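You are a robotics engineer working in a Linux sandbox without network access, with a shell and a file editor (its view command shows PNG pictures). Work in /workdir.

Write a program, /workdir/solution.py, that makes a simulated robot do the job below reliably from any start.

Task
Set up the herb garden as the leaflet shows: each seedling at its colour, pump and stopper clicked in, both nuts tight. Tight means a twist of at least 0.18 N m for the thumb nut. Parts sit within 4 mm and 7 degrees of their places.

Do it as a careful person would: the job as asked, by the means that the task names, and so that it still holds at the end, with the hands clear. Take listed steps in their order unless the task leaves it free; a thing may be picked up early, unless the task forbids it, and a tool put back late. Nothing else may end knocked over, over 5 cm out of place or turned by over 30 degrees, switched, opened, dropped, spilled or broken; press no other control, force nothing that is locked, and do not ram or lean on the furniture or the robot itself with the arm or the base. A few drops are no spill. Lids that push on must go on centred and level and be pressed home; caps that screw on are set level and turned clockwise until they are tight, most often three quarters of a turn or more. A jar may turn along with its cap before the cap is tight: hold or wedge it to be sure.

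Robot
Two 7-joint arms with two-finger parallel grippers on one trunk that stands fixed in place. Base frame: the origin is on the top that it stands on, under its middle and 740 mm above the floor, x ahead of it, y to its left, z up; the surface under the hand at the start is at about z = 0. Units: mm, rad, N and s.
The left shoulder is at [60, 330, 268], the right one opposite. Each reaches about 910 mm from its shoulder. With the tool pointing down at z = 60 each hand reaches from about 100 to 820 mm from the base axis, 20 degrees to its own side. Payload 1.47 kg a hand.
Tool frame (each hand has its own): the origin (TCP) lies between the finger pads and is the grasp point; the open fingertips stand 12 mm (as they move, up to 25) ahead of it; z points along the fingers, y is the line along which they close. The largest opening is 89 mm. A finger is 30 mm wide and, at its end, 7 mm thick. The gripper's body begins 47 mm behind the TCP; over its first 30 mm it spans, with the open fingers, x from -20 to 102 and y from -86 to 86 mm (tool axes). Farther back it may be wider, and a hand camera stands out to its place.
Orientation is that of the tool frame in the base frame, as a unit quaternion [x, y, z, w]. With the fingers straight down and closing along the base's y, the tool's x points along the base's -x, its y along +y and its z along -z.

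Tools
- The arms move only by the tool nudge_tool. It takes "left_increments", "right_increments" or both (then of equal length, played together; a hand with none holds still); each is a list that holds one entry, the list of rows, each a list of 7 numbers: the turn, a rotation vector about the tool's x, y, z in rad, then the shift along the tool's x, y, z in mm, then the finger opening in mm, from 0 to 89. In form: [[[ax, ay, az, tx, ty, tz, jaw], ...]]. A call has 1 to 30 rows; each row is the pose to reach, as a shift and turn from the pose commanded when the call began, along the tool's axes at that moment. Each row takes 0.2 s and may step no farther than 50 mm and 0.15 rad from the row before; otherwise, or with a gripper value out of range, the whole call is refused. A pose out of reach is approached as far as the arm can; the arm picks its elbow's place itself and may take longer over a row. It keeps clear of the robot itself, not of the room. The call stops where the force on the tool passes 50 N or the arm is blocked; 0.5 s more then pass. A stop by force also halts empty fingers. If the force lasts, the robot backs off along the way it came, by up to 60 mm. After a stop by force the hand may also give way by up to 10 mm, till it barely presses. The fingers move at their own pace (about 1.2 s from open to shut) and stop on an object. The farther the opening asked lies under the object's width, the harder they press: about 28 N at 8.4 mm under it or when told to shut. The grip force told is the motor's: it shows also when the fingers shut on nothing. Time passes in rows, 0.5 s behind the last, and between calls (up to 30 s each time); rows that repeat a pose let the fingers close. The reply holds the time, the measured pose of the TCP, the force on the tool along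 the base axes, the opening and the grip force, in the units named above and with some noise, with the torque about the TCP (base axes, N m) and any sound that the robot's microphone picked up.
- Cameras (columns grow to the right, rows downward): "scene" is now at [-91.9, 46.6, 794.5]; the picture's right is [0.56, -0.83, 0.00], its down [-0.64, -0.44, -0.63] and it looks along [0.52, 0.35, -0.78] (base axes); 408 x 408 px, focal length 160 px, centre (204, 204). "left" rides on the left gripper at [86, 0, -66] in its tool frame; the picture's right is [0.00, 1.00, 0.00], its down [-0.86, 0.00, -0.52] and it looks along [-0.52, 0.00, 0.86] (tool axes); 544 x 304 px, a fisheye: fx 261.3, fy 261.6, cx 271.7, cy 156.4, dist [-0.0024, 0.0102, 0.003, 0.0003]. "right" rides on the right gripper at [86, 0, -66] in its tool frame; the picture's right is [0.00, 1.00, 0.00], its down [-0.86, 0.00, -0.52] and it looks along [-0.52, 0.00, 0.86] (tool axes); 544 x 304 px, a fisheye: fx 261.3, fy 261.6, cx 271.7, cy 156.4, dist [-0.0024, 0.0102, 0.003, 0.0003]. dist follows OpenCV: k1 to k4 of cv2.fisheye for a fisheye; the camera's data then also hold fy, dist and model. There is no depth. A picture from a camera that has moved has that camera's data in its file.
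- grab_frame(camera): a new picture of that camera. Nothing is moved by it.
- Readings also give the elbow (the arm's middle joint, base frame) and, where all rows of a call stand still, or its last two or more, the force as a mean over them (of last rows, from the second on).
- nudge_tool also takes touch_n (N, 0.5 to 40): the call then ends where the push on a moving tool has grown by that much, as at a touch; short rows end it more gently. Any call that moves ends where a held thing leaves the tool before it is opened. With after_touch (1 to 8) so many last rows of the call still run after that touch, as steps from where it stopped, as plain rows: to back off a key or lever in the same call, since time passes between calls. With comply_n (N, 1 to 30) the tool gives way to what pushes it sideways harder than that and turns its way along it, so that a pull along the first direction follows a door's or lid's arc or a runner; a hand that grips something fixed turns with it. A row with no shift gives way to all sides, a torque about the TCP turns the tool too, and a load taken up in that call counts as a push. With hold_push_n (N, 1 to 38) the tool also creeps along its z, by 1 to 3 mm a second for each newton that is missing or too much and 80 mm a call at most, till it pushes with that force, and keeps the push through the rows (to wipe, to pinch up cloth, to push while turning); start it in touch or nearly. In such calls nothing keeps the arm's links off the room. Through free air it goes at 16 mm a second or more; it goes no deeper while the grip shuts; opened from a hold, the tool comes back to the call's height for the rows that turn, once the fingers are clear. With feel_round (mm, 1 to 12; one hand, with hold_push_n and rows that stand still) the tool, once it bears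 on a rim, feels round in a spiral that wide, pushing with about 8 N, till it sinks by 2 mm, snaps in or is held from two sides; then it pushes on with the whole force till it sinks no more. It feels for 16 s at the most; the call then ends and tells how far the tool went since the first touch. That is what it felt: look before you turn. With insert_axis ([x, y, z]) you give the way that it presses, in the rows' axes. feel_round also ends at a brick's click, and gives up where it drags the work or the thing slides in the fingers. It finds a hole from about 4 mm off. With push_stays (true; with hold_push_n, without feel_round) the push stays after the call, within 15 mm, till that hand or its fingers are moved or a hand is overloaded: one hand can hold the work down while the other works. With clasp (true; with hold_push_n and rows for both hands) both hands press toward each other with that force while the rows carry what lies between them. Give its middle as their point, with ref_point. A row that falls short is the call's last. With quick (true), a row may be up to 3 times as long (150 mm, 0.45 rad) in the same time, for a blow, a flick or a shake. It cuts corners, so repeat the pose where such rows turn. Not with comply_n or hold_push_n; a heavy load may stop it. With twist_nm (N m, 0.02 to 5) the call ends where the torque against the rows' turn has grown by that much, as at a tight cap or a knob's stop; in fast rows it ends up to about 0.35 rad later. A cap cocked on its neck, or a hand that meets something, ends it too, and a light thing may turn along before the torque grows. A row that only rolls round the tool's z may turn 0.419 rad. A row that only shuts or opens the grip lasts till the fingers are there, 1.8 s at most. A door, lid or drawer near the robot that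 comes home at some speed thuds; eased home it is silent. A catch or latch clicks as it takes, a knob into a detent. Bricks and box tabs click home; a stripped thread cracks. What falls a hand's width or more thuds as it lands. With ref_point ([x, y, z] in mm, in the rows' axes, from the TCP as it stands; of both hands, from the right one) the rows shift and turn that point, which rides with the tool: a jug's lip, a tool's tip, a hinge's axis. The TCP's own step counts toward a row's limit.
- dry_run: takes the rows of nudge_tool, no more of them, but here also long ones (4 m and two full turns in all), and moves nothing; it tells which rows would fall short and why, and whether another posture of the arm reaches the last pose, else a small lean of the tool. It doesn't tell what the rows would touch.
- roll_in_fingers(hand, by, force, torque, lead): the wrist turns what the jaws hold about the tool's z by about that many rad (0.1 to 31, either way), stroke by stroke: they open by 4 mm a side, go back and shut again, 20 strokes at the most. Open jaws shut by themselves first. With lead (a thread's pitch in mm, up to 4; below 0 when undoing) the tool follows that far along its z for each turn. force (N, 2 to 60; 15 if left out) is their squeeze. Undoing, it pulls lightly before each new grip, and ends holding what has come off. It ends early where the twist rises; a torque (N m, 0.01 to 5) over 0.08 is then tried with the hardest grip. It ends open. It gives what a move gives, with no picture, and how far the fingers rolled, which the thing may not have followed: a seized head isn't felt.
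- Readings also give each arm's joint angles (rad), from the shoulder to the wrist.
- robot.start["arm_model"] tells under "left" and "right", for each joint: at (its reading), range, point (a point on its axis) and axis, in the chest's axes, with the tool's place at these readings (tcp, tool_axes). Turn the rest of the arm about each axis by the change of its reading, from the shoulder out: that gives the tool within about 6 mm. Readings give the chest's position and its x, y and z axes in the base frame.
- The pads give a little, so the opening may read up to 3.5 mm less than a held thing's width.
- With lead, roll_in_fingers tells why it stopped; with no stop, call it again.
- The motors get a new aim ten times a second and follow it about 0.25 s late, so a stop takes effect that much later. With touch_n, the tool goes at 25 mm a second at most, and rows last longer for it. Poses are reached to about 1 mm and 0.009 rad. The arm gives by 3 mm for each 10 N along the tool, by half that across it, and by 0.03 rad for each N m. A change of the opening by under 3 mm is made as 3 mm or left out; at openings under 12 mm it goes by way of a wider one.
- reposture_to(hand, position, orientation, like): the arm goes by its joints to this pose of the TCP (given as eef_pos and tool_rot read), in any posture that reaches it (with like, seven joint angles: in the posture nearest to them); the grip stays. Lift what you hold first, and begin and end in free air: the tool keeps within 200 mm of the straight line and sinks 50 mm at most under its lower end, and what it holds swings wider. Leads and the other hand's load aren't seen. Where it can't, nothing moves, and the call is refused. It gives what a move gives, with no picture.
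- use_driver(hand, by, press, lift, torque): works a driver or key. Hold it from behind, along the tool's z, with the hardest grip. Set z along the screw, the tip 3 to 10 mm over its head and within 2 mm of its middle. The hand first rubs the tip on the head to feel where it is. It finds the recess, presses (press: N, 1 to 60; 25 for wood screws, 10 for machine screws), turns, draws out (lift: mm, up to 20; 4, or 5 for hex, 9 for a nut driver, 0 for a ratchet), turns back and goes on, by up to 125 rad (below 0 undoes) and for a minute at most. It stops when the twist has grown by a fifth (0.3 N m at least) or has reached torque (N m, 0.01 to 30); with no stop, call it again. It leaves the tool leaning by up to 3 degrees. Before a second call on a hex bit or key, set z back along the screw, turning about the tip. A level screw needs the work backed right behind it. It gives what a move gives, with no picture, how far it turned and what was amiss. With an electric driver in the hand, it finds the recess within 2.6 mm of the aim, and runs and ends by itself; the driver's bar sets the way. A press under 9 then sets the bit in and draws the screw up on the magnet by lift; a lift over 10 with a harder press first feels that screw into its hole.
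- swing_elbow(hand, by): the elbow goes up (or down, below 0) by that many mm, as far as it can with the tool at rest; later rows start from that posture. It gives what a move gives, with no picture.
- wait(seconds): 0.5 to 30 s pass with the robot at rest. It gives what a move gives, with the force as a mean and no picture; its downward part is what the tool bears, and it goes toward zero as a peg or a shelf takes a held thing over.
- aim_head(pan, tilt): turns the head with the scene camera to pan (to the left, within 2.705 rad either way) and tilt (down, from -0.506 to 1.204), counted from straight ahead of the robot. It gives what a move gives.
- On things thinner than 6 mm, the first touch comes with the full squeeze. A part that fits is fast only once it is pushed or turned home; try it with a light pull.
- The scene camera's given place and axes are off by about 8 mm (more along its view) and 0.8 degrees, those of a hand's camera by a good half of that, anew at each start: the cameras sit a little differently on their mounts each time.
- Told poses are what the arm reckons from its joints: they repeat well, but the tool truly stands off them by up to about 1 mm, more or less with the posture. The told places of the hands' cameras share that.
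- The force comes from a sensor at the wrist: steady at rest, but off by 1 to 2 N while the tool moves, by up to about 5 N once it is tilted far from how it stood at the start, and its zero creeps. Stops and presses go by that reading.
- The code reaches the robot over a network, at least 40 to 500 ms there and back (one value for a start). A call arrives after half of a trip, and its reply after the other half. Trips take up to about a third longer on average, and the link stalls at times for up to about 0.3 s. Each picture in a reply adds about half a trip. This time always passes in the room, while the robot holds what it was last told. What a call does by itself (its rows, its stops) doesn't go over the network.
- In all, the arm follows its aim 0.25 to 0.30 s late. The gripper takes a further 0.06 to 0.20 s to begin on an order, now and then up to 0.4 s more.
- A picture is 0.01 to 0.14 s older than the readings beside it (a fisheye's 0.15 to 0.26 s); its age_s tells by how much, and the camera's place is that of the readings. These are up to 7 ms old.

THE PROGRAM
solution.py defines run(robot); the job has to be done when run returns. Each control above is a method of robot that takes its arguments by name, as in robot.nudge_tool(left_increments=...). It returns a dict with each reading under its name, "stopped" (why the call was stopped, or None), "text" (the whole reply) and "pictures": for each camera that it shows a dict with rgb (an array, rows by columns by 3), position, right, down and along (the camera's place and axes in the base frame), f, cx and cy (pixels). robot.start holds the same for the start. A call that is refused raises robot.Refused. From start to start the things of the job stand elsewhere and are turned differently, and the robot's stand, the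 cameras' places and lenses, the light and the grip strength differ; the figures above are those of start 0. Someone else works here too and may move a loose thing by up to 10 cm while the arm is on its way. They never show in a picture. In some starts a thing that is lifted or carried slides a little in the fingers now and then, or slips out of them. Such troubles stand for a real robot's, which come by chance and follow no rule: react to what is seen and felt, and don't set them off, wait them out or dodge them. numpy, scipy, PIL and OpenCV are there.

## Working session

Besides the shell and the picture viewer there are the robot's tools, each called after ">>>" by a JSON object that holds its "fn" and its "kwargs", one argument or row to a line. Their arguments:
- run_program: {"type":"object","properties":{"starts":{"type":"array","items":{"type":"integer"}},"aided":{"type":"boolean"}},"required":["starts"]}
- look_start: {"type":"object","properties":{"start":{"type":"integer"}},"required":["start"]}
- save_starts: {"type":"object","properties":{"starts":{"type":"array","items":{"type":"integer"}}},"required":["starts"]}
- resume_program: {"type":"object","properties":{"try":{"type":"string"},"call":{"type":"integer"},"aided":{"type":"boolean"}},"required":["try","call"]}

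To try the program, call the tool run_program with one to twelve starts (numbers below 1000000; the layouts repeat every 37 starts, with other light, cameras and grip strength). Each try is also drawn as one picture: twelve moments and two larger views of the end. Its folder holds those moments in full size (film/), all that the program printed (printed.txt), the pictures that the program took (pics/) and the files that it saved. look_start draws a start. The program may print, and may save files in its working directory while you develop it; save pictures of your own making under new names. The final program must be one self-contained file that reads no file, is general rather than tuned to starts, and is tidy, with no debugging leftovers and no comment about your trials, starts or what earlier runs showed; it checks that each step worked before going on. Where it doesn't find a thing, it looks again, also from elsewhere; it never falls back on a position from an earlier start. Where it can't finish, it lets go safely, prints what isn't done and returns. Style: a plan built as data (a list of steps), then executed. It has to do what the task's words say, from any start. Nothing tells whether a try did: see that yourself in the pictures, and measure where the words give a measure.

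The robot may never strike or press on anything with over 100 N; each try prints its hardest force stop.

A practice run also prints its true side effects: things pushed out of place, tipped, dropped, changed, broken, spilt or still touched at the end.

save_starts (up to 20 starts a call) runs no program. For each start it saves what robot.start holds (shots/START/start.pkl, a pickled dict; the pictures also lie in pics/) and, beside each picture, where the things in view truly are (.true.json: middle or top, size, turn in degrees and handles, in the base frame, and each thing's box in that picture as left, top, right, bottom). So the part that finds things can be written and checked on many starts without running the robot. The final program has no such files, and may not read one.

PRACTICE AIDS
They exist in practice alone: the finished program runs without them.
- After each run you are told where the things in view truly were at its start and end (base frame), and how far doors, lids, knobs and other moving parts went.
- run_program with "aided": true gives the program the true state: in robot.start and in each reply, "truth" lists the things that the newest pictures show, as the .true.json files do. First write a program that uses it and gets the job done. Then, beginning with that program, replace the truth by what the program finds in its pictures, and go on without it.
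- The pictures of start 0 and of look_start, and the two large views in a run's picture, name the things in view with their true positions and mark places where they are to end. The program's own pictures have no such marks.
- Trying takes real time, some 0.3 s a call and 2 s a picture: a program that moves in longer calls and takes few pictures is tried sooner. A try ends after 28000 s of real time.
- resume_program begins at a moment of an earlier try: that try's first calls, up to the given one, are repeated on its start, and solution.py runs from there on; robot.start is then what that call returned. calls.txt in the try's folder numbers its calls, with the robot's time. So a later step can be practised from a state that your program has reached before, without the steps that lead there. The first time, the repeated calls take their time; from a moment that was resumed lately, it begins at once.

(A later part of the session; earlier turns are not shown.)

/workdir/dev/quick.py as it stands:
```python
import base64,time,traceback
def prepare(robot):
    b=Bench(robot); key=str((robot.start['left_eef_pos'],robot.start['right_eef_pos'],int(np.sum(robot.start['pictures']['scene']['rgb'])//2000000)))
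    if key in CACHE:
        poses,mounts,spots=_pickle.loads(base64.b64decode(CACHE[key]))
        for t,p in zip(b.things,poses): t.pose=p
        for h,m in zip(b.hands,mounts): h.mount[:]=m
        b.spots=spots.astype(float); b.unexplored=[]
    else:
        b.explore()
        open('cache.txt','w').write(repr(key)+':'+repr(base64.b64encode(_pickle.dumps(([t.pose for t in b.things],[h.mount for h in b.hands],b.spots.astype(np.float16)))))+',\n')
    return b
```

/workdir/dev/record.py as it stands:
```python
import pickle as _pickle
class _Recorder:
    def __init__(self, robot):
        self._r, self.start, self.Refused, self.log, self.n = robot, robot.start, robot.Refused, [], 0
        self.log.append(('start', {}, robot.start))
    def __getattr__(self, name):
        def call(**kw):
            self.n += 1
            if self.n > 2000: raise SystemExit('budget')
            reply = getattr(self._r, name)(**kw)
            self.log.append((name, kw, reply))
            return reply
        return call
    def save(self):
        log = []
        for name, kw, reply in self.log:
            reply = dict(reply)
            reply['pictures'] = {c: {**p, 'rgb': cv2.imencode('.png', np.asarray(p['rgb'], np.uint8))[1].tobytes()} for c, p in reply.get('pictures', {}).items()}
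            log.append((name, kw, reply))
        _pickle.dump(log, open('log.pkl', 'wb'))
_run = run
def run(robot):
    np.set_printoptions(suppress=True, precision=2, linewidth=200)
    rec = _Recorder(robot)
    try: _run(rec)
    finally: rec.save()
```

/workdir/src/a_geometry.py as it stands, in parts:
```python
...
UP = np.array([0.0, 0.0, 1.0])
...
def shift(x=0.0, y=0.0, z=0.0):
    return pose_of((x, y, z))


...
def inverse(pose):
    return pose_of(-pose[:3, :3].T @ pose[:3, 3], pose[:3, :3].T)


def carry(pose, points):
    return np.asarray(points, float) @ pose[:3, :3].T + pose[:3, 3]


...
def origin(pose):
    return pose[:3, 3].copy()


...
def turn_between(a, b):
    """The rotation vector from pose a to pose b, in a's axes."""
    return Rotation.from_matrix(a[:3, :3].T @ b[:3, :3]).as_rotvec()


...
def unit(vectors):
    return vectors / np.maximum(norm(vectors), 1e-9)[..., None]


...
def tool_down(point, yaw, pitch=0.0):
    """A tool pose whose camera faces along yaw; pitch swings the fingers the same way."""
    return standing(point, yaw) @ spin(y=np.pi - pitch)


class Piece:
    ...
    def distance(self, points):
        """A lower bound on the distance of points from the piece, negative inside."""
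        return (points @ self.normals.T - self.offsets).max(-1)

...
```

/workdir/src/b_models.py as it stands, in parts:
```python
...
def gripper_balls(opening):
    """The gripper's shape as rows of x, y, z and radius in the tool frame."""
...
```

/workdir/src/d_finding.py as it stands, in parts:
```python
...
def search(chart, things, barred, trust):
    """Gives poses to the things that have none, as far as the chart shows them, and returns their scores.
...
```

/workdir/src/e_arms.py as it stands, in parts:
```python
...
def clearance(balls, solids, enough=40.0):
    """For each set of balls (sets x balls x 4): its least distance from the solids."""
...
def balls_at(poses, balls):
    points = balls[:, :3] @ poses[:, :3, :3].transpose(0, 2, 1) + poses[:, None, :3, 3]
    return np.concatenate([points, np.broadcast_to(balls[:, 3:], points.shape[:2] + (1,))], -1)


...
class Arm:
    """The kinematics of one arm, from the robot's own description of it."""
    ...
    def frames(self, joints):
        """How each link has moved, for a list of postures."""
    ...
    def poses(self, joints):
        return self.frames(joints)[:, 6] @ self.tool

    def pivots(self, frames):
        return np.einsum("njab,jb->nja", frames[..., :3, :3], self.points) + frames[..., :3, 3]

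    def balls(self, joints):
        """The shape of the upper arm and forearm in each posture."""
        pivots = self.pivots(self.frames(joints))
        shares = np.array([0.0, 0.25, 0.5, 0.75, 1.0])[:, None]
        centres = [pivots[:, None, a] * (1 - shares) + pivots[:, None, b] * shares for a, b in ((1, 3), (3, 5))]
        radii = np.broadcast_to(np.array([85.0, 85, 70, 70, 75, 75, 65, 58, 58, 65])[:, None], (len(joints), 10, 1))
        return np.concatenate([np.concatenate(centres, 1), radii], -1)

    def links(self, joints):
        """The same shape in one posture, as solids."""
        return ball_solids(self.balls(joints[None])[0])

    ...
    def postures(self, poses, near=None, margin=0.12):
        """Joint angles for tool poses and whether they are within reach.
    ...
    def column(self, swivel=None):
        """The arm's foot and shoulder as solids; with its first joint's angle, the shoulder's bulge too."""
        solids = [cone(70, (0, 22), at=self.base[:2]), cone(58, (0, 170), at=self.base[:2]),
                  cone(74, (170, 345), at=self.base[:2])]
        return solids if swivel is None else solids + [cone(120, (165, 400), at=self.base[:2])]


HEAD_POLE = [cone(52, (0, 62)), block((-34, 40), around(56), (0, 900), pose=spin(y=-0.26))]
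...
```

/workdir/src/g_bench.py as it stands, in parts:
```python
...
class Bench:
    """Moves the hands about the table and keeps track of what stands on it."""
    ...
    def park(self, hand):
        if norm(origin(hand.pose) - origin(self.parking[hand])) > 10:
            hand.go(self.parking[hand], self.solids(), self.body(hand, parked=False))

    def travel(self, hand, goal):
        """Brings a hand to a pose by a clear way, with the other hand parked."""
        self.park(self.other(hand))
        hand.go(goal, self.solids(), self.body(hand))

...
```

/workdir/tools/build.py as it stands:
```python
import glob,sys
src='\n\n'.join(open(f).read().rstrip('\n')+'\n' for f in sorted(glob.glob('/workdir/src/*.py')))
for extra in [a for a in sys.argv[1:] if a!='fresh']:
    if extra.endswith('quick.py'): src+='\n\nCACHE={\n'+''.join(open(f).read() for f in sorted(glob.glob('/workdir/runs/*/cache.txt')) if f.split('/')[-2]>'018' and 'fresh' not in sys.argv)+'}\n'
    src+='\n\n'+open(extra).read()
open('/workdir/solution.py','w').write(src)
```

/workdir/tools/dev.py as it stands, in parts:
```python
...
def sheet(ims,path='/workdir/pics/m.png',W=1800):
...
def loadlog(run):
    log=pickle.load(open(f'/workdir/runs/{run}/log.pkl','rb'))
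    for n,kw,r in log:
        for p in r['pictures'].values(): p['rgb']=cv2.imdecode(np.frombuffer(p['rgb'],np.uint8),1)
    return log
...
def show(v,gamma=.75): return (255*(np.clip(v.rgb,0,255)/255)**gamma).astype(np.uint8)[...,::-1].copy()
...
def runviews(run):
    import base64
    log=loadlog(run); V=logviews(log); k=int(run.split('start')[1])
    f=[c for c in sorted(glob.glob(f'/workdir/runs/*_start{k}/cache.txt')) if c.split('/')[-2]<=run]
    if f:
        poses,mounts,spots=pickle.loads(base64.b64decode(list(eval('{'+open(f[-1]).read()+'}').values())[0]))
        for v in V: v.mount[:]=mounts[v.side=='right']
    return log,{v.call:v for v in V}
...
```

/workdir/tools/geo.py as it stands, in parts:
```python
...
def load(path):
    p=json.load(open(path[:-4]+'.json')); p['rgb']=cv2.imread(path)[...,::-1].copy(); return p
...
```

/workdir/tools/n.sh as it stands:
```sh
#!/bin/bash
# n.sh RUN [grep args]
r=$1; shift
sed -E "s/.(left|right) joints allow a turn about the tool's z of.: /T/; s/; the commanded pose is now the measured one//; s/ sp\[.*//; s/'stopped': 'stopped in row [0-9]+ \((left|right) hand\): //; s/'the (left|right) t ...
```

```bash
cd /workdir && tools/n.sh 018_start18 | cut -c1-170 | head -40; echo; tools/n.sh 018_start6 | cut -c1-170 | sed -n '1,200p' | awk '$1>120' | head -70
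```

```text
 108   208 STEP pump 59
 108   208 pick pump right c8.3 pitch 30 at [78.1 74.1 16.8]
 112   228 locate pump q0.89 n80 [0.0 0.9 -1.4][0.7 0.0 0.0] at [76.4 74.2 16.8] T[-0.3 -1.1 0.2]t90
 114   233 locate pump q0.81 n113 [0.0 0.4 -0.2] at [76.1 74.0 16.8] T[0.1 -0.8 0.2]t90
 117   240 gripped right p[113.7 47.3 25.4] F[-0.7 -1.7 3.7] M[-0.05 -0.03 -0.05] w34.0 g24.9 off[-0.3 -0.2 2.1] 
 122   253 TROUBLE the right hand fell short of [244. 385. 135.]
 123   254 TROUBLE the right hand fell short of [243. 385. 215.]
 124   255 TROUBLE the right hand fell short of [243. 385. 219.]
 125   256 TROUBLE the right hand fell short of [243. 385. 219.]
 126   257 TROUBLE the right hand fell short of [243. 385. 219.]
 127   257 TROUBLE the right hand fell short of [243. 385. 219.]
 128   258 TROUBLE the right hand fell short of [243. 385. 219.]
 129   259 TROUBLE the right hand fell short of [243. 385. 219.]

 122   254 load pump q0.54 n106 [0.7 -0.0 0.6][-0.0 -0.1 -0.0] T[-0.4 -1.4 -0.4]t0
 122   254 load pump q0.63 n108 [4.5 -0.1 0.5][-0.0 -4.4 -0.0] T[-0.4 -1.4 -0.4]t0
 126   262 lowered right p[492.7 -286.7 34.6] F[2.7 0.5 -2.5] M[-0.15 0.55 0.03] w33.8 g25.4 off[-0.2 -0.5 0.0] 
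 128   266 pick pump left c0.8 pitch 10 at [479.5 -290.3 0.0]
 136   282 locate pump q0.91 n94 [0.1 -1.5 0.0] at [479.0 -288.8 0.0] T[1.0 -0.2 0.0]t0
 136   282 locate basket q0.97 n70 [0.8 -0.4 0.0] at [574.4 -351.9 0.0] T[1.6 -0.1 0.5]t0
 138   286 locate pump q0.86 n126 [0.1 0.1 0.0] at [478.8 -288.9 0.0] T[1.2 -0.1 0.0]t0
 141   294 gripped left p[477.5 -287.2 44.7] F[0.4 0.3 0.7] M[-0.03 0.05 -0.02] w33.4 g24.4 off[-0.2 -0.2 0.4] 
 146   302 load pump q0.70 n139 [0.7 0.3 -0.1][-0.0 -0.1 -0.0] T[-0.4 -0.4 0.2]t0
 146   302 load pump q0.77 n136 [1.5 0.1 -2.1][0.0 1.5 0.0] T[-0.4 -0.4 0.2]t0
 146   302 locate tank q0.80 n198 [-0.5 0.1 0.0] at [271.7 -233.1 0.0] T[0.3 -0.9 0.0]t0
 148   306 load pump q0.67 n90 [-0.7 0.3 0.1][0.0 0.4 0.0] T[-0.6 -0.0 -0.1]t0
 148   306 load pump q0.78 n82 [-2.1 0.4 -0.0][0.0 3.9 0.0] T[-0.6 -0.0 -0.1]t0
 148   306 locate tank q0.74 n176 [0.2 0.5 0.0][0.0 0.0 -0.1] at [272.2 -232.9 0.0] T[-0.2 -1.1 0.0]t0
 152   312 lowered left p[342.9 -327.4 49.9] F[0.0 0.1 0.3] M[-0.02 0.01 0.00] w33.4 g24.7 off[0.3 0.1 1.2] 
 153   314 press left p[342.9 -327.5 49.8] F[-1.2 3.0 4.3] M[0.03 0.01 -0.01] w33.4 g24.6 off[0.3 -0.0 1.1] {T[3.665, -3.142]}
 154   315 press left p[343.0 -327.9 49.7] F[-1.1 3.4 8.6] M[0.08 0.05 -0.01] w33.4 g24.7 off[0.4 -0.4 1.0] {T[3.665, -3.142]}
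 155   316 press left p[343.0 -328.1 50.0] F[-2.1 5.7 12.6] M[0.18 0.08 -0.01] w33.4 g25.1 off[0.4 -0.6 1.3] {T[3.665, -3.142]}
 156   317 press left p[343.0 -328.1 49.9] F[-1.8 4.2 16.2] M[0.15 0.07 0.00] w33.4 g24.6 off[0.4 -0.6 1.2] {T[3.665, -3.142]}
 157   318 press left p[343.1 -328.2 49.9] F[-2.8 6.7 20.0] M[0.20 0.09 0.01] w33.4 g25.0 off[0.5 -0.7 1.2] {T[3.665, -3.142]}
 158   320 press left p[343.0 -328.1 49.8] F[-2.8 7.2 22.7] M[0.20 0.08 0.00] w33.4 g24.7 off[0.4 -0.6 1.1] {T[3.665, -3.142]}
 159   321 press left p[343.1 -328.3 49.6] F[-2.7 7.2 26.7] M[0.15 0.06 0.00] w33.4 g24.7 off[0.5 -0.8 0.9] {T[3.665, -3.142]}
 160   322 press left p[343.1 -328.1 48.0] F[-3.6 7.7 28.7] M[0.10 0.03 -0.02] w33.4 g25.0 off[0.5 -0.6 -0.7] {T[3.665, -3.142], 'heard': 'snap'}
 165   328 eased left p[341.8 -324.3 47.9] F[0.6 -2.3 2.6] M[-0.29 -0.03 -0.02] w33.4 g24.6 off[-0.8 3.2 -0.8] 
 169   334 locate tank q0.82 n145 [-2.9 0.4 -0.0][0.0 0.0 0.2] at [270.8 -230.3 -0.0] T[0.2 -0.7 0.0]t0
 169   334 locate pump q0.61 n82 [-0.3 -0.0 -0.0] at [343.0 -326.5 4.0] T[-0.0 -0.5 0.0]t0
 169   334 STEP deck 72
 176   345 locate tank q0.82 n543 [0.3 -0.2 0.0] at [270.8 -230.7 -0.0] T[0.2 -0.3 0.0]t0
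 176   345 pick deck left c4.3 pitch 10 at [215.5 79.4 13.2]
 182   355 locate deck q0.72 n504 [-0.1 0.1 -0.2][0.3 -0.1 -0.2] at [215.4 79.4 13.0] T[0.7 0.6 1.0]t0
 182   355 locate post q0.69 n158 [-0.1 -0.1 0.0][0.0 0.0 -3.0] at [137.6 145.2 6.0] T[0.4 0.8 0.0]t0
 184   360 locate deck q0.72 n518 [0.1 -0.1 0.4][0.1 0.0 0.0] at [215.5 79.3 13.4] T[0.6 0.6 0.6]t0
 187   366 gripped left p[146.4 67.8 54.9] F[-0.2 0.6 0.6] M[-0.12 0.09 -0.03] w12.2 g28.1 off[0.2 -0.1 0.7] 
 192   374 load deck q0.76 n571 [-0.3 -1.8 -0.2][-0.0 0.1 -0.0] T[1.0 -1.0 0.3]t0
 192   374 load deck q0.68 n574 [0.2 -0.7 1.1] T[1.0 -1.0 0.3]t0
 197   383 lowered left p[271.0 -161.1 110.7] F[0.1 0.0 -1.0] M[0.02 -0.04 0.00] w12.2 g28.4 off[0.7 -0.4 8.9] 
 198   388 felt left p[271.2 -162.0 97.0] F[0.3 1.1 1.3] M[-0.07 0.08 -0.03] w12.5 g27.8 off {SANK', T[4.014, -3.665], went: [-0.1, 0.3, -12.5], 'stopped in row 2 (left h
 199   389 lowered left p[271.4 -162.2 96.9] F[0.6 0.6 1.9] M[-0.18 -0.05 0.00] w12.5 g28.3 off[0.2 -0.2 -4.9] 
 204   397 locate tank q0.76 n113 [0.6 1.3 0.0][0.0 0.0 -0.1] at [272.2 -230.4 -0.0] T[-1.2 -0.6 0.0]t0
 204   397 locate deck q0.30 n462 [1.4 -4.7 0.0][0.0 0.0 -0.8] at [269.3 -234.3 60.0] T[3.7 4.3 3.0]t35
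 204   397 STEP stopper 76
 204   397 pick stopper right c0.9 pitch 0 at [695.9 -340.3 0.0]
 212   409 locate stopper q0.87 n47 [-1.2 -0.4 0.0][0.0 0.0 173.6] at [696.7 -341.2 0.0]
 212   409 locate sage q0.60 n53 [-0.4 0.7 0.1] at [673.1 -465.3 2.7] T[0.9 0.3 1.3]t0
 212   409 locate basket q0.95 n96 [-0.4 -2.6 0.0] at [576.0 -354.1 0.0] T[0.0 2.1 0.5]t0
 212   409 locate nut q0.62 n43 [1.0 -1.3 0.0] at [635.1 -289.2 0.0] T[0.9 0.2 0.5]t0
 212   409 locate nut q0.66 n44 [0.0 -3.4 0.0] at [672.6 -233.6 0.0] T[0.4 3.6 0.5]t0
 214   413 locate stopper q0.77 n65 [-0.1 -0.1 0.0][0.0 0.0 -2.2] at [696.6 -341.1 0.0]
 217   419 gripped right p[696.4 -340.8 38.9] F[-0.2 0.0 0.2] M[0.00 -0.05 0.02] w8.0 g27.6 off[-0.2 0.3 0.5] 
 223   430 load stopper q0.71 n19 [-1.0 -0.0 0.0][-0.0 0.1 -0.0]
 223   430 load stopper q0.73 n19 [-1.1 0.3 -0.6][-0.0 2.0 0.0]
 223   430 locate deck q0.19 n315 [1.4 6.2 0.0][0.0 0.0 -3.5] at [275.0 -231.8 60.0] T[-2.0 1.8 3.0]t35
 223   430 TROUBLE the deck is not where it was
 225   433 TROUBLE stopped (right hand): the held thing left the tool
 231   442 pick stopper right c1.2 pitch 10 at [318.3 -618.4 0.0]
 235   447 locate stopper q0.80 n42 [0.2 0.0 0.0][0.0 0.0 3.6] at [318.2 -618.5 0.0]
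 237   451 locate stopper q0.77 n60 [0.6 0.0 0.0][0.0 0.0 4.3] at [317.6 -618.6 0.0]
 240   457 gripped right p[320.1 -618.4 41.0] F[0.6 0.0 -0.6] M[0.01 0.07 0.02] w8.0 g27.7 off[0.1 -0.3 0.3] 
 246   469 load stopper q0.65 n11 [0.0 -0.1 -0.0]
 246   469 load stopper q0.73 n11 [2.4 0.2 -1.1][-0.0 -6.4 -0.0]
 246   469 locate deck q0.19 n397 [7.5 4.7 0.0][0.0 0.0 1.0] at [277.4 -237.6 60.0] T[-4.4 7.6 3.0]t35
 246   469 TROUBLE the deck is not where it was
 248   473 TROUBLE stopped (right hand): the held thing left the tool
```

```bash
cd /workdir && cat > /tmp/a.py <<'E'
exec(open('/workdir/tools/dev.py').read())
log=loadlog('018_start6')
for i in list(range(221,228))+list(range(245,250)):
    n,kw,r=log[i]
    print(i,n,{k:(np.round(v,2).tolist() if k!='hand' and k!='camera' and 'incr' not in k else (v if 'incr' not in k else (len(v[0]),v[0][-1]))) for k,v in kw.items()},r.get('time_s'),r.get('right_eef_pos'),r.get('right_gripper_width'),r.get('right_contact_force'),r.get('stopped'),r.get('heard'))
log=loadlog('018_start18')
for i in range(117,125):
    n,kw,r=log[i]
    print(i,n,{k:(np.round(v,2).tolist() if k!='hand' and k!='camera' and 'incr' not in k else (v if 'incr' not in k else (len(v[0]),v[0][-1]))) for k,v in kw.items()},r.get('time_s'),r.get('right_eef_pos'),r.get('right_joint angles'),r.get('right_elbow'),r.get('stopped'))
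print(log[122][2]['text'])
print(log[123][2]['text'])
E
python3 /tmp/a.py
```

```text
221 reposture_to {'hand': 'right', 'position': [341.09, -333.4, 155.9], 'orientation': [0.45, 0.89, 0.0, 0.0], 'like': [-0.01, -0.58, 0.0, 2.78, 0.0, 0.94, -2.21]} 428.4 [341.3, -333.2, 155.7] 8.0 [0.1, -0.2, -0.1] None None
222 nudge_tool {'right_increments': (3, [0.00269, 0.00088, -0.00594, -0.03886, -0.28068, -0.20072, 0.0])} 429.6 [341.3, -333.2, 155.6] 8.0 [0.1, -0.2, -0.3] None None
223 grab_frame {'camera': 'right'} None None None None None None
224 reposture_to {'hand': 'right', 'position': [326.45, -598.57, 339.11], 'orientation': [0.99, 0.16, 0.0, -0.0], 'like': [-0.8, -0.34, 0.0, 2.07, 0.0, 1.41, -1.11]} 432.2 [326.3, -599.2, 339.6] 8.0 [0.2, 0.3, 0.5] None None
225 reposture_to {'hand': 'right', 'position': [60.0, -730.1, 500.0], 'orientation': [-0.71, 0.71, 0.0, 0.0], 'like': [-1.57, -0.1, 0.0, 1.35, 0.0, 1.89, -0.0]} 433.4 [297.9, -635.0, 365.4] 0.0 [-1.4, -0.8, 1.9] stopped (right hand): the held thing left the tool; the commanded pose is now the measured one thud
226 reposture_to {'hand': 'right', 'position': [398.4, -550.67, 293.48], 'orientation': [0.94, 0.34, -0.0, 0.0], 'like': [-0.58, -0.25, 0.0, 2.12, 0.0, 1.28, -1.28]} 434.8 [398.7, -550.1, 293.4] 0.0 [-0.1, -0.3, 0.2] None None
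227 nudge_tool {'right_increments': (3, [0.00051, 0.00444, -0.00213, -0.59315, 0.24548, -0.0769, 0.0])} 436.0 [398.5, -551.5, 293.3] 0.0 [-0.1, 0.2, 0.3] None None
245 nudge_tool {'right_increments': (3, [0.00022, 0.00191, -0.00097, -0.05206, 0.45563, -0.21191, 0.0])} 468.9 [343.1, -335.4, 158.0] 8.0 [0.4, 0.4, -1.3] None None
246 grab_frame {'camera': 'right'} None None None None None None
247 reposture_to {'hand': 'right', 'position': [325.15, -602.81, 336.05], 'orientation': [0.98, 0.17, 0.01, -0.04], 'like': [-0.82, -0.28, -0.02, 2.01, 0.07, 1.47, -1.19]} 471.6 [324.8, -603.2, 336.0] 8.0 [0.0, 0.4, -0.2] None None
248 reposture_to {'hand': 'right', 'position': [60.0, -730.1, 500.0], 'orientation': [-0.71, 0.71, 0.0, 0.0], 'like': [-1.57, -0.1, 0.0, 1.35, 0.0, 1.89, -0.0]} 472.8 [289.6, -643.9, 364.3] 0.0 [-5.3, -3.0, 1.0] stopped (right hand): the held thing left the tool; the commanded pose is now the measured one thud, thud
249 reposture_to {'hand': 'right', 'position': [390.1, -559.57, 293.48], 'orientation': [0.94, 0.34, -0.0, 0.0], 'like': [-0.61, -0.26, 0.0, 2.12, 0.0, 1.28, -1.31]} 474.3 [390.4, -559.0, 293.3] 0.0 [0.0, -0.1, 0.5] None thud
117 nudge_tool {'right_increments': (1, [0.0, 0.0, 0.0, 0.0, 0.0, -0.0, 23.6])} 240.5 [113.7, 47.3, 25.4] [0.922, 0.368, 0.024, 2.512, 1.398, 1.063, -2.841] [152.1, -205.8, 522.0] None
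118 nudge_tool {'right_increments': (10, [0.0, 0.0, 0.0, 60.45087, 0.05806, -35.09557, 23.6])} 243.1 [113.4, 47.0, 94.5] [0.909, 0.12, 0.026, 2.578, 1.302, 1.108, -2.646] [113.0, -259.9, 552.9] None
119 nudge_tool {'right_increments': (8, [0.0, 0.0, 0.0, 238.72057, 0.4228, -138.52187, 23.6])} 245.8 [113.2, 47.2, 370.8] [0.89, -0.447, -0.028, 2.349, 1.031, 1.484, -1.908] [11.0, -391.9, 555.0] None
120 reposture_to {'hand': 'right', 'position': [211.5, 213.64, 400.0], 'orientation': [0.88, 0.33, -0.18, -0.3], 'like': [1.02, 0.16, 0.01, 1.52, 0.71, 1.41, 0.2]} 249.0 [211.9, 213.6, 399.9] [0.927, 0.168, 0.113, 1.52, 0.698, 1.398, 0.204] [115.0, -246.0, 548.0] None
121 reposture_to {'hand': 'right', 'position': [243.61, 385.15, 365.14], 'orientation': [0.81, -0.52, -0.22, -0.14], 'like': [1.21, 0.78, 0.0, 0.69, 0.38, 1.3, 2.31]} 252.1 [244.0, 385.4, 365.5] [1.232, 0.771, -0.056, 0.7, 0.424, 1.302, 2.293] [142.9, -102.9, 440.9] None
122 nudge_tool {'right_increments': (7, [-0.00229, 0.00429, 0.00233, 116.55524, 2.36374, 198.68294, 23.6])} 253.2 [242.6, 384.5, 309.1] [1.216, 0.688, 0.007, 0.995, 0.4, 1.107, 2.236] [138.0, -117.2, 461.0] None
123 nudge_tool {'right_increments': (19, [0.00221, -0.00249, 0.00095, 46.96315, -0.41362, 81.93105, 23.6]), 'touch_n': 6} 254.0 [243.2, 384.7, 312.0] [1.216, 0.688, 0.007, 0.991, 0.398, 1.107, 2.236] [138.1, -118.1, 461.0] None
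124 nudge_tool {'right_increments': (19, [-0.00043, -0.00078, 0.00162, 46.63707, 0.38989, 80.8563, 23.6]), 'touch_n': 6} 254.9 [243.1, 384.8, 312.1] [1.216, 0.688, 0.007, 0.991, 0.398, 1.107, 2.236] [138.1, -118.1, 461.0] None
time_s: 253.2
left_eef_pos: [58.4, 731.0, 499.5]
left_tool_rot: [0.705, 0.709, 0.001, 0.004]
left_contact_force: [0.3, -0.3, -0.2]
left_moment: [0.06, 0.06, -0.01]
left_gripper_width: 88.8
left_grip_force: 0.1
left_joint angles: [-1.59, -0.091, 0.009, 1.339, 0.009, 1.897, -0.002]
left_elbow: [60.2, 356.1, 564.9]
right_eef_pos: [242.6, 384.5, 309.1]
right_tool_rot: [0.816, -0.517, -0.217, -0.139]
right_contact_force: [-0.4, 0.3, -1.6]
right_moment: [-0.01, -0.03, -0.01]
right_gripper_width: 34.0
right_grip_force: 24.5
right_joint angles: [1.216, 0.688, 0.007, 0.995, 0.4, 1.107, 2.236]
right_elbow: [138.0, -117.2, 461.0]
right hand out of reach, approached as far as the arm can: row 2 (row 2: the arm would meet the other arm; short by 39.0 mm and 0.0 rad)
right joints allow a turn about the tool's z of: [0.873, -3.84]
chest position: [0.1, 0.2, 268.0]
chest axes: [[1.0, 0.0, 0.0], [0.0, 1.0, -0.0001], [0.0, 0.0001, 1.0]]
head pan, tilt: [0.351, 1.044]
time_s: 254.0
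left_eef_pos: [58.5, 731.0, 499.5]
left_tool_rot: [0.705, 0.709, 0.001, 0.004]
left_contact_force: [0.3, -0.2, 0.0]
left_moment: [0.05, 0.04, -0.01]
left_gripper_width: 88.8
left_grip_force: 0.1
left_joint angles: [-1.59, -0.091, 0.009, 1.339, 0.009, 1.897, -0.002]
left_elbow: [60.2, 356.1, 564.9]
right_eef_pos: [243.2, 384.7, 312.0]
right_tool_rot: [0.816, -0.517, -0.217, -0.142]
right_contact_force: [-0.4, -0.4, -0.4]
right_moment: [0.04, -0.06, -0.04]
right_gripper_width: 34.0
right_grip_force: 24.1
right_joint angles: [1.216, 0.688, 0.007, 0.991, 0.398, 1.107, 2.236]
right_elbow: [138.1, -118.1, 461.0]
right hand out of reach, approached as far as the arm can: row 1 (row 1: the arm would meet the other arm; short by 5.0 mm and 0.0 rad)
right joints allow a turn about the tool's z of: [0.873, -3.84]
chest position: [0.1, 0.2, 268.0]
chest axes: [[1.0, 0.0, 0.0], [0.0, 1.0, 0.0], [0.0, 0.0, 1.0]]
head pan, tilt: [0.351, 1.044]
```

```bash
cd /workdir && cat > /tmp/a.py <<'E'
exec(open('/workdir/tools/dev.py').read())
log,V=runviews('018_start6')
ims=[cv2.resize(show(V[c]),None,fx=1.6,fy=1.6,interpolation=cv2.INTER_CUBIC) for c in (169,192,204,223)]
sheet(ims)
print([k for k in V if 160<k<230])
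for t in log[204][2]['truth']:
    if 'deck' in t['name'] or 'tank' in t['name']: print(t)
E
python3 /tmp/a.py
```

```text
[169, 172, 176, 182, 184, 192, 204, 212, 214, 223, 228]
{'name': 'herb garden tank', 'centre': [271.0, -231.0, 35.0], 'size': [356.0, 117.0, 70.0], 'yaw': -53.0, 'tilt': 0, 'foot_top_z': [0.0, 70.0]}
{'name': 'planting deck', 'centre': [273.0, -230.0, 75.0], 'size': [290.0, 106.0, 24.0], 'yaw': -53.0, 'tilt': 35, 'foot_top_z': [4.0, 147.0]}
```

View /workdir/pics/m.png

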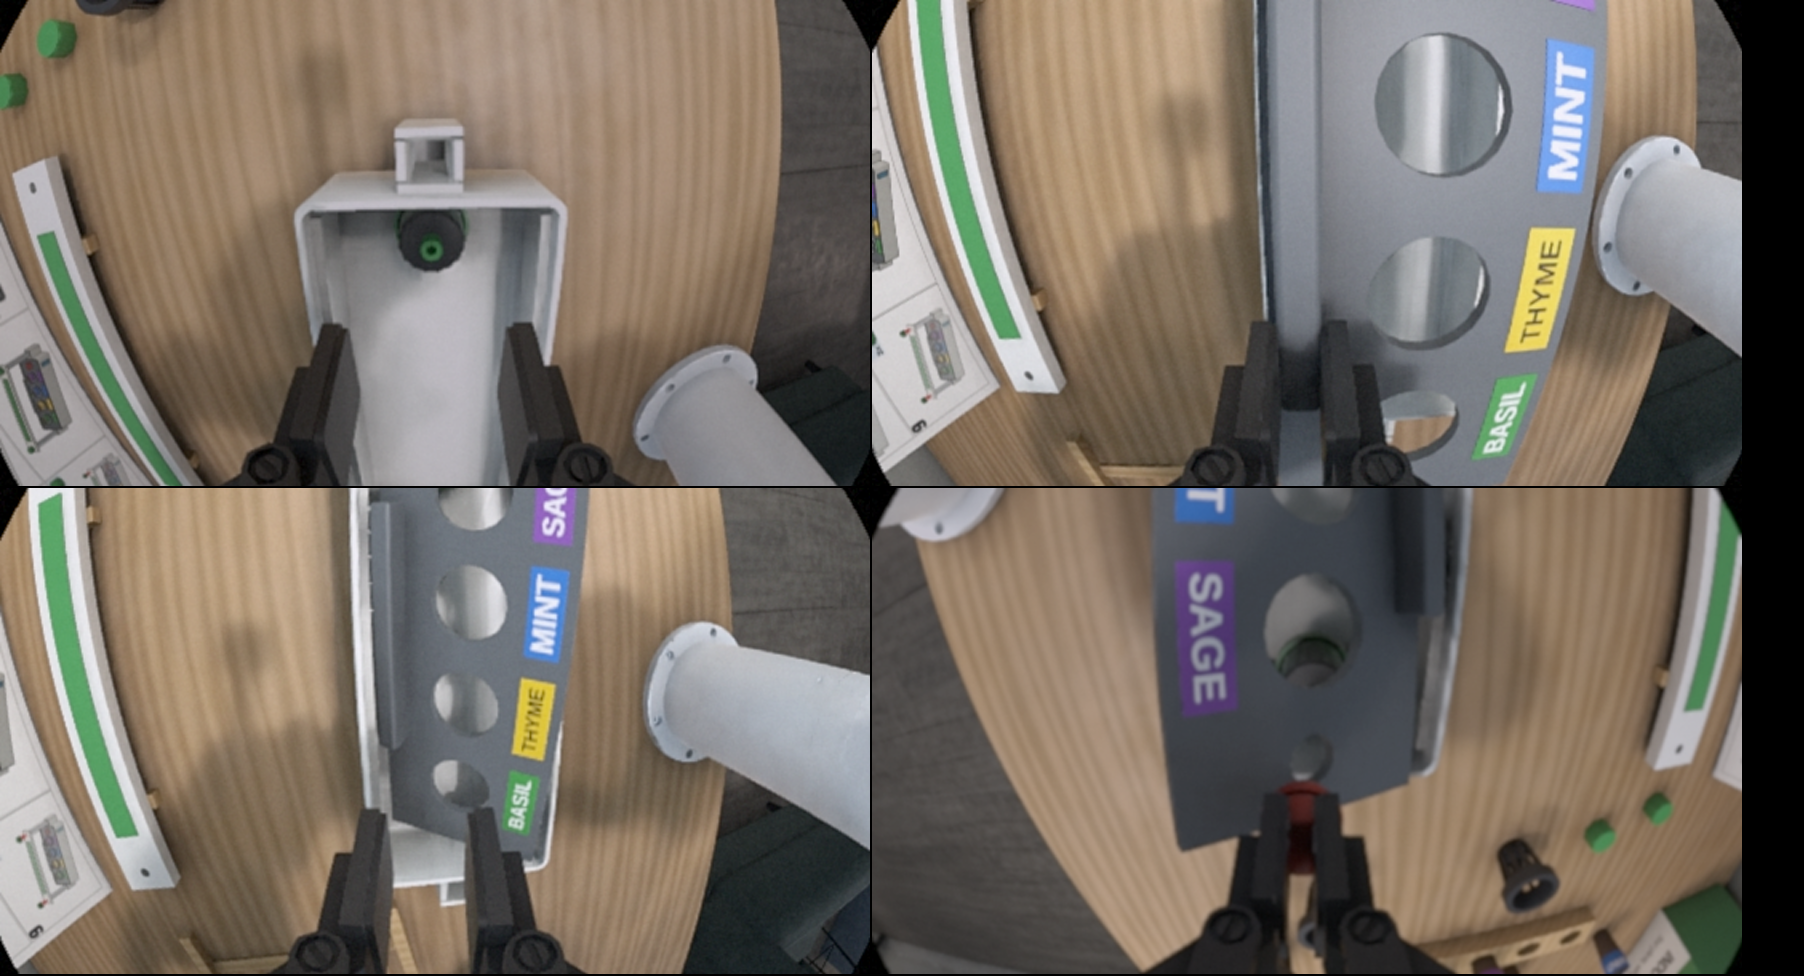

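```bash
cd /workdir && cat > /tmp/a.py <<'E'
exec(open('/workdir/tools/dev.py').read())
log=loadlog('018_start18'); st=log[0][2]
R,L=Arm(st,'right'),Arm(st,'left'); r=log[123][2]
qr,ql=np.array(r['right_joint angles']),np.array(r['left_joint angles'])
print(R.pivots(R.frames(qr[None]))[0]); print(L.pivots(L.frames(ql[None]))[0]); P=R.poses(qr[None]); print(P[0])
g=balls_at(P,gripper_balls(34)); lk=R.balls(qr[None])
for nm,s in zip(['foot','col','sh','bulge']+['l%d'%i for i in range(10)],L.column(ql[0])+L.links(ql)):
    dg=s.distance(g[0,:,:3])-g[0,:,3]; dl=s.distance(lk[0,:,:3])-lk[0,:,3]
    print(nm,dg.min().round(),gripper_balls(34)[dg.argmin()],dl.min().round(),dl.argmin())
E
python3 /tmp/a.py; grep -l "would meet" runs/*/printed.txt runs/*/calls.txt 2>/dev/null | head; cat dev/exp4.py dev/exp5.py | head -30
```

```text
[[  60.1  -329.8   268.  ]
 [  60.1  -329.8   268.  ]
 [ 124.71 -155.27  494.39]
 [ 138.46 -117.21  461.04]
 [ 258.01  210.55  501.16]
 [ 258.01  210.55  501.16]
 [ 274.65  316.71  440.9 ]]
[[ 60.1  330.2  268.  ]
 [ 60.1  330.2  268.  ]
 [ 60.58 303.59 559.82]
 [ 60.07 355.9  564.61]
 [ 57.13 656.12 746.67]
 [ 57.13 656.12 746.67]
 [ 57.29 731.81 649.41]]
[[  0.37  -0.91  -0.21 243.54]
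 [ -0.78  -0.42   0.45 384.76]
 [ -0.5   -0.01  -0.87 311.12]
 [  0.     0.     0.     1.  ]]
foot 261.0 [15.   24.3  24.01  0.  ] 363.0 3
col 113.0 [15.   24.3  24.01  0.  ] 253.0 7
sh 58.0 [  0.    57.09 -47.92   9.  ] 93.0 9
bulge 13.0 [  0.    57.09 -47.92   9.  ] 47.0 9
l0 47.0 [  0.    57.09 -47.92   9.  ] 83.0 9
l1 46.0 [  0.    57.09 -47.92   9.  ] 85.0 9
l2 61.0 [  0.    57.09 -47.92   9.  ] 104.0 9
l3 63.0 [  0.    57.09 -47.92   9.  ] 107.0 9
l4 75.0 [ -34.     50.   -111.33    0.  ] 106.0 9
l5 75.0 [ -34.     50.   -111.33    0.  ] 106.0 9
l6 114.0 [ -58.     16.   -106.67    0.  ] 164.0 9
l7 163.0 [ -58.   16. -119.    0.] 234.0 9
l8 211.0 [ -58.     16.   -106.67    0.  ] 297.0 9
l9 260.0 [-58.    16.   -94.33   0.  ] 353.0 9
runs/007_start3/printed.txt
runs/008_start3/printed.txt
runs/010_start3/printed.txt
runs/011_start3/printed.txt
runs/012_start3/printed.txt
import time
def run(robot):
    t=time.process_time(); b=Bench(robot); views=b.survey()
    print('survey',len(views),b.link.readings['time_s'],round(time.process_time()-t))
    for h in b.hands:
        b.calibrate(h,views); print(h.side,h.mount*[1,1,1,57,57,57],b.link.readings['time_s'],round(time.process_time()-t))
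    _pickle.dump([(t.name,t.pose) for t in b.things],open('things.pkl','wb'))
    print([t.name for t in b.things if t.pose is None])
def run(robot):
    b=prepare(robot); w=Worker(b)
    for step in PLAN:
        note('STEP',step.part,round(time.process_time()))
        try: carry_out(w,step)
        except Exception as e:
            print(step.part,repr(e)[:150]); note('FAIL',traceback.format_exc(limit=-3) if not isinstance(e,Trouble) else e)
            for h in b.hands:
                if h.load:
                    try: w.release(h)
                    except Trouble: pass
```

```bash
cd /workdir && grep -h "would meet" runs/0{07,08,10,11,12}_start3/printed.txt | cut -c1-260 | head -8; grep -n "dry_run" dev/*.py | head -5; grep -h "dry_run" runs/*/calls.txt | head -3
```

```text
[[0, 0, 0, 0, 0, 280, 30]] {'stopped': None, 'text': "left hand would fall short: row 1 (row 1: the arm would meet the robot's body; short by 55.0 mm and 0.0 rad; no clear posture reaches the last pose from here; it does with the tool turned by [-0.367, 0.367,
[[0, 0, 0, 0, 200, 0, 30], [0, 0, 0, 0, 200, 250, 30]] {'stopped': None, 'text': 'left hand would fall short: row 1, 2 (row 1: the arm would meet the other arm; short by 31.0 mm and 0.0 rad; no clear posture reaches the last pose from here; it does with the to
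[[0, 0, 0, 0, -200, 0, 30], [0, 0, 0, 0, -200, 250, 30]] {'stopped': None, 'text': "left hand would fall short: row 2 (row 2: the arm would meet the robot's body; short by 224.0 mm and 0.0 rad; no clear posture reaches the last pose from here; it does with the
over: t=25.4 p=[ 298.7 -155.2   56.9] F=[-0.5, -0.9, -2.1] M=[0.19, -0.17, 0.05] w=34.0 g=27.1 stop=None {'right hand out of reach, approached as far as the arm can': "row 19 (row 19: the arm would meet the robot's body; short by 8.0 mm and 0.105 rad)"}
down: t=26.6 p=[ 299.  -155.4   57. ] F=[-0.5, -0.9, -2.2] M=[0.2, -0.18, 0.05] w=34.0 g=28.2 stop=None {'right hand out of reach, approached as far as the arm can': "row 2 (row 2: the arm would meet the robot's body; short by 4.0 mm and 0.017 rad)"}
at deck: t=83.8 p=[299.5 338.5 116.2] F=[-0.2, -0.3, -0.4] M=[0.03, -0.05, 0.01] w=25.7 g=0.1 stop=None {'right hand out of reach, approached as far as the arm can': 'row 1 (row 1: the arm would meet the other arm; short by 10.0 mm and 0.017 rad)', 'stops so f
lift: t=87.8 p=[301.4 345.3 109.7] F=[-0.2, -0.2, -0.2] M=[0.04, -0.06, 0.02] w=0.0 g=23.0 stop=None {'right hand out of reach, approached as far as the arm can': 'row 3 (row 3: the arm would meet the other arm; short by 5.0 mm and 0.017 rad)', 'stops so far':
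OOR right [179. 183. 242.] ['row 11 (row 11: the arm would meet the other arm; short by 5.0 mm and 0.017 rad)']
dev/exp2.py:6:    t=time.time(); r=b.r.dry_run(**{h+'_increments':[[row(b,h,p0,R,w),row(b,h,p1,R,w)]]})
28 38.4 s dry_run
29 38.6 s dry_run
30 38.9 s dry_run
```

```bash
cd /workdir && cat > dev/exp8.py <<'E'
def run(robot):
    b=Bench(robot); L,R=b.hands
    b.park(L); b.travel(R,tool_down((400,0,420),0.77+np.pi))
    print(R.joints,L.joints)
    rng=np.random.default_rng(0); out=[]; S=R.pose
    for i in range(520):
        k=i%8
        if k<5: c=np.array([60,330.,0]); a=rng.uniform(-1.5,0.7)
        elif k<7: c=np.array([0,0.,0]); a=rng.uniform(-0.9,1.0)
        else: c=np.array([60,-330.,0]); a=rng.uniform(-0.6,1.2)
        z=rng.uniform(30,380); d=np.array([np.cos(a),np.sin(a),0])
        yaw=0.77+np.pi+rng.uniform(-2.4,2.4); pitch=rng.choice([0,0,rng.uniform(-.7,.7)])
        P0=tool_down(c+d*(300 if k<7 else 380)+z*UP,yaw,pitch); P1=tool_down(c+d*40+z*UP,yaw,pitch)
        P00=shift(*d*60+(0,0,60))@P0
        w=float(rng.choice([20,50]))
        rows=[[*turn_between(S,P),*carry(inverse(S),origin(P)),w] for P in (P00,P0,P1)]
        try: r=robot.dry_run(right_increments=[np.round(rows,4).tolist()])
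        except robot.Refused as e: print(e); continue
        out.append((k,P0,P1,w,r['text']))
    _pickle.dump((out,R.joints,L.joints),open('guard.pkl','wb'))
    for o in out[:6]: print(o[-1][:400])
E
python3 tools/build.py dev/notes.py dev/quick.py dev/exp8.py dev/record.py
```

```text
(no output)
```

>>> {"fn": "run_program", "kwargs": {
  "starts": [18],
  "aided": true
}}

```text
start 18: the program ran to its end; ended at 65 s after 527 calls; force stops 0; side effects: none; picture: runs/019_start18/film.png
truly, at the start (base frame, mm): herb garden tank middle [261.0, 274.0, 35.0], turned 100.0 degrees; planting deck middle [362.0, 560.0, 26.0], turned -5.0 degrees; net basket middle [204.0, -230.0, 26.0], turned -118.0 degrees; basil seedling middle [357.0, -214.0, 43.0], turned -82.0 degrees; net basket middle [354.0, -15.0, 26.0], turned -132.0 degrees; thyme seedling middle [246.0, -137.0, 47.0], turned -92.0 degrees; net basket middle [513.0, -43.0, 26.0], turned -85.0 degrees; mint seedling middle [419.0, -231.0, 43.0], turned -133.0 degrees; net basket middle [615.0, -107.0, 26.0], turned -72.0 degrees; sage seedling middle [300.0, -139.0, 47.0], turned -92.0 degrees; lamp post middle [356.0, 680.0, 115.0], turned -98.0 degrees; lamp post middle [419.0, 671.0, 115.0], turned -98.0 degrees; grow lamp middle [430.0, 179.0, 22.0], turned -90.0 degrees; water pump middle [95.0, 60.0, 17.0], turned 145.0 degrees; thumb nut middle [330.0, 52.0, 10.0], turned -112.0 degrees; thumb nut middle [424.0, -46.0, 10.0], turned -31.0 degrees
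truly, at the end (base frame, mm): herb garden tank middle [261.0, 274.0, 35.0], turned 100.0 degrees; planting deck middle [362.0, 560.0, 26.0], turned -5.0 degrees; net basket middle [204.0, -230.0, 26.0], turned -118.0 degrees; basil seedling middle [357.0, -214.0, 43.0], turned -82.0 degrees; net basket middle [354.0, -15.0, 26.0], turned -132.0 degrees; thyme seedling middle [246.0, -137.0, 47.0], turned -92.0 degrees; net basket middle [513.0, -43.0, 26.0], turned -85.0 degrees; mint seedling middle [419.0, -231.0, 43.0], turned -133.0 degrees; net basket middle [615.0, -107.0, 26.0], turned -72.0 degrees; sage seedling middle [300.0, -139.0, 47.0], turned -92.0 degrees; lamp post middle [356.0, 680.0, 115.0], turned -98.0 degrees; lamp post middle [419.0, 671.0, 115.0], turned -98.0 degrees; grow lamp middle [430.0, 179.0, 22.0], turned -90.0 degrees; water pump middle [95.0, 60.0, 17.0], turned 145.0 degrees; thumb nut middle [330.0, 52.0, 10.0], turned -112.0 degrees; thumb nut middle [424.0, -46.0, 10.0], turned -31.0 degrees
[ 0.71  0.04  0.07  1.45 -0.01  1.66  0.  ] [-1.55 -0.09 -0.02  1.34  0.    1.9   0.  ]
right hand would fall short: row 1, 3 (row 1: the arm is stretched; short by 30.0 mm and 0.157 rad; no clear posture reaches the last pose from here)
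right hand would fall short: row 1, 2, 3 (row 1: the arm is stretched; short by 319.0 mm and 0.663 rad; no clear posture reaches the last pose from here)
right hand would fall short: row 1, 2, 3 (row 1: the arm is stretched; short by 116.0 mm and 0.384 rad; no clear posture reaches the last pose from here)
right hand would fall short: row 3 (row 3: the arm would meet the other arm; short by 115.0 mm and 0.0 rad; no clear posture reaches the last pose from here)
right hand would fall short: row 3 (row 3: the arm would meet the robot's body; short by 134.0 mm and 0.0 rad; no clear posture reaches the last pose from here)
right hand would fall short: row 3 (row 3: the arm would meet the robot's body; short by 19.0 mm and 0.0 rad; no clear posture reaches the last pose from here; it does with the tool turned by [-0.175, 0.192, -0.052] rad about the base axes)
```

```bash
cd /workdir; cat > /tmp/g.py <<'E'
exec(open('/workdir/tools/dev.py').read())
import re,collections
out,qr,ql=pickle.load(open('runs/019_start18/guard.pkl','rb')); st=loadlog('019_start18')[0][2]; R,L=Arm(st,'right'),Arm(st,'left')
D=[]; C=collections.Counter()
for k,P0,P1,w,t in out:
    m=re.search(r"fall short: row 3 \(row 3: (.*?); short by ([\d.]+) mm and ([\d.]+) rad",t)
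    C[(k<5,k<7,m.group(1) if m else t[:60])]+=1
    if m and 'meet' in m.group(1):
        s=float(m.group(2)); P=shift(*unit(origin(P0)-origin(P1))*s)@P1
        D.append((0 if k<5 else 1 if k<7 else 2,P,w,m.group(1),s))
for c in C.most_common(14): print(c)
pickle.dump(D,open('/tmp/D.pkl','wb'))
E
python3 /tmp/g.py
```

```text
((True, True, 'the arm would meet the other arm'), 164)
((True, True, 'right hand would fall short: row 1, 2, 3 (row 1: the arm is '), 131)
((False, True, 'every row is in reach'), 54)
((False, True, "the arm would meet the robot's body"), 51)
((False, False, "the arm would meet the robot's body"), 43)
((True, True, "the arm would meet the robot's body"), 21)
((False, True, 'right hand would fall short: row 1, 2, 3 (row 1: the arm wou'), 14)
((False, False, 'every row is in reach'), 12)
((True, True, 'right hand would fall short: row 1, 3 (row 1: the arm is str'), 8)
((False, False, 'joint 2, 4 at its end (1 is at the shoulder)'), 6)
((False, False, 'joint 4 at its end (1 is at the shoulder)'), 4)
((False, True, 'right hand would fall short: row 1, 2, 3 (row 1: the arm is '), 4)
((False, True, 'right hand would fall short: row 2, 3 (row 2: the arm would '), 2)
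((False, True, 'right hand would fall short: row 1, 2 (row 1: the arm is str'), 2)
```

```bash
cd /workdir && cat > /tmp/g2.py <<'E'
exec(open('/workdir/tools/dev.py').read())
import matplotlib; matplotlib.use('Agg'); import matplotlib.pyplot as plt
D=pickle.load(open('/tmp/D.pkl','rb')); out,qr,ql=pickle.load(open('runs/019_start18/guard.pkl','rb')); st=loadlog('019_start18')[0][2]; R,L=Arm(st,'right'),Arm(st,'left')
fig,ax=plt.subplots(2,3,figsize=(18,11))
for k,c,a in((0,(60,330,0),0),(1,(0,0,0),1),(2,(60,-330,0),2)):
    S=[d for d in D if d[0]==k and (k or 'other' in d[3])]
    P=np.array([d[1] for d in S]); z=P[:,2,3]
    q,_=R.postures(P)
    loc=np.array([carry(inverse(p),np.array(c)+(0,0,p[2,3])) for p in P]); up=P[:,2,2]<-.999
    s=ax[0,a].scatter(loc[up,0],loc[up,1],c=z[up],cmap='jet',vmin=30,vmax=380); ax[0,a].axis('equal'); ax[0,a].grid()
    body=HEAD_POLE+L.column(ql[0])+L.links(ql)
    g=balls_at(P,gripper_balls(34)); lk=R.balls(q)[:,3:]
    cg,cl=clearance(g,body+R.column(),200.),clearance(lk,body,200.)+12
    ax[1,a].scatter(z,np.minimum(cg,cl),c=np.where(cg<cl,'b','r'),s=np.where(up,30,10)); ax[1,a].grid()
plt.colorbar(s); plt.tight_layout(); plt.savefig('pics/m.png',dpi=90)
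E
python3 /tmp/g2.py
```

```text
Traceback (most recent call last):
  File "/tmp/g2.py", line 2, in <module>
    import matplotlib; matplotlib.use('Agg'); import matplotlib.pyplot as plt
    ^^^^^^^^^^^^^^^^^
ModuleNotFoundError: No module named 'matplotlib'
```

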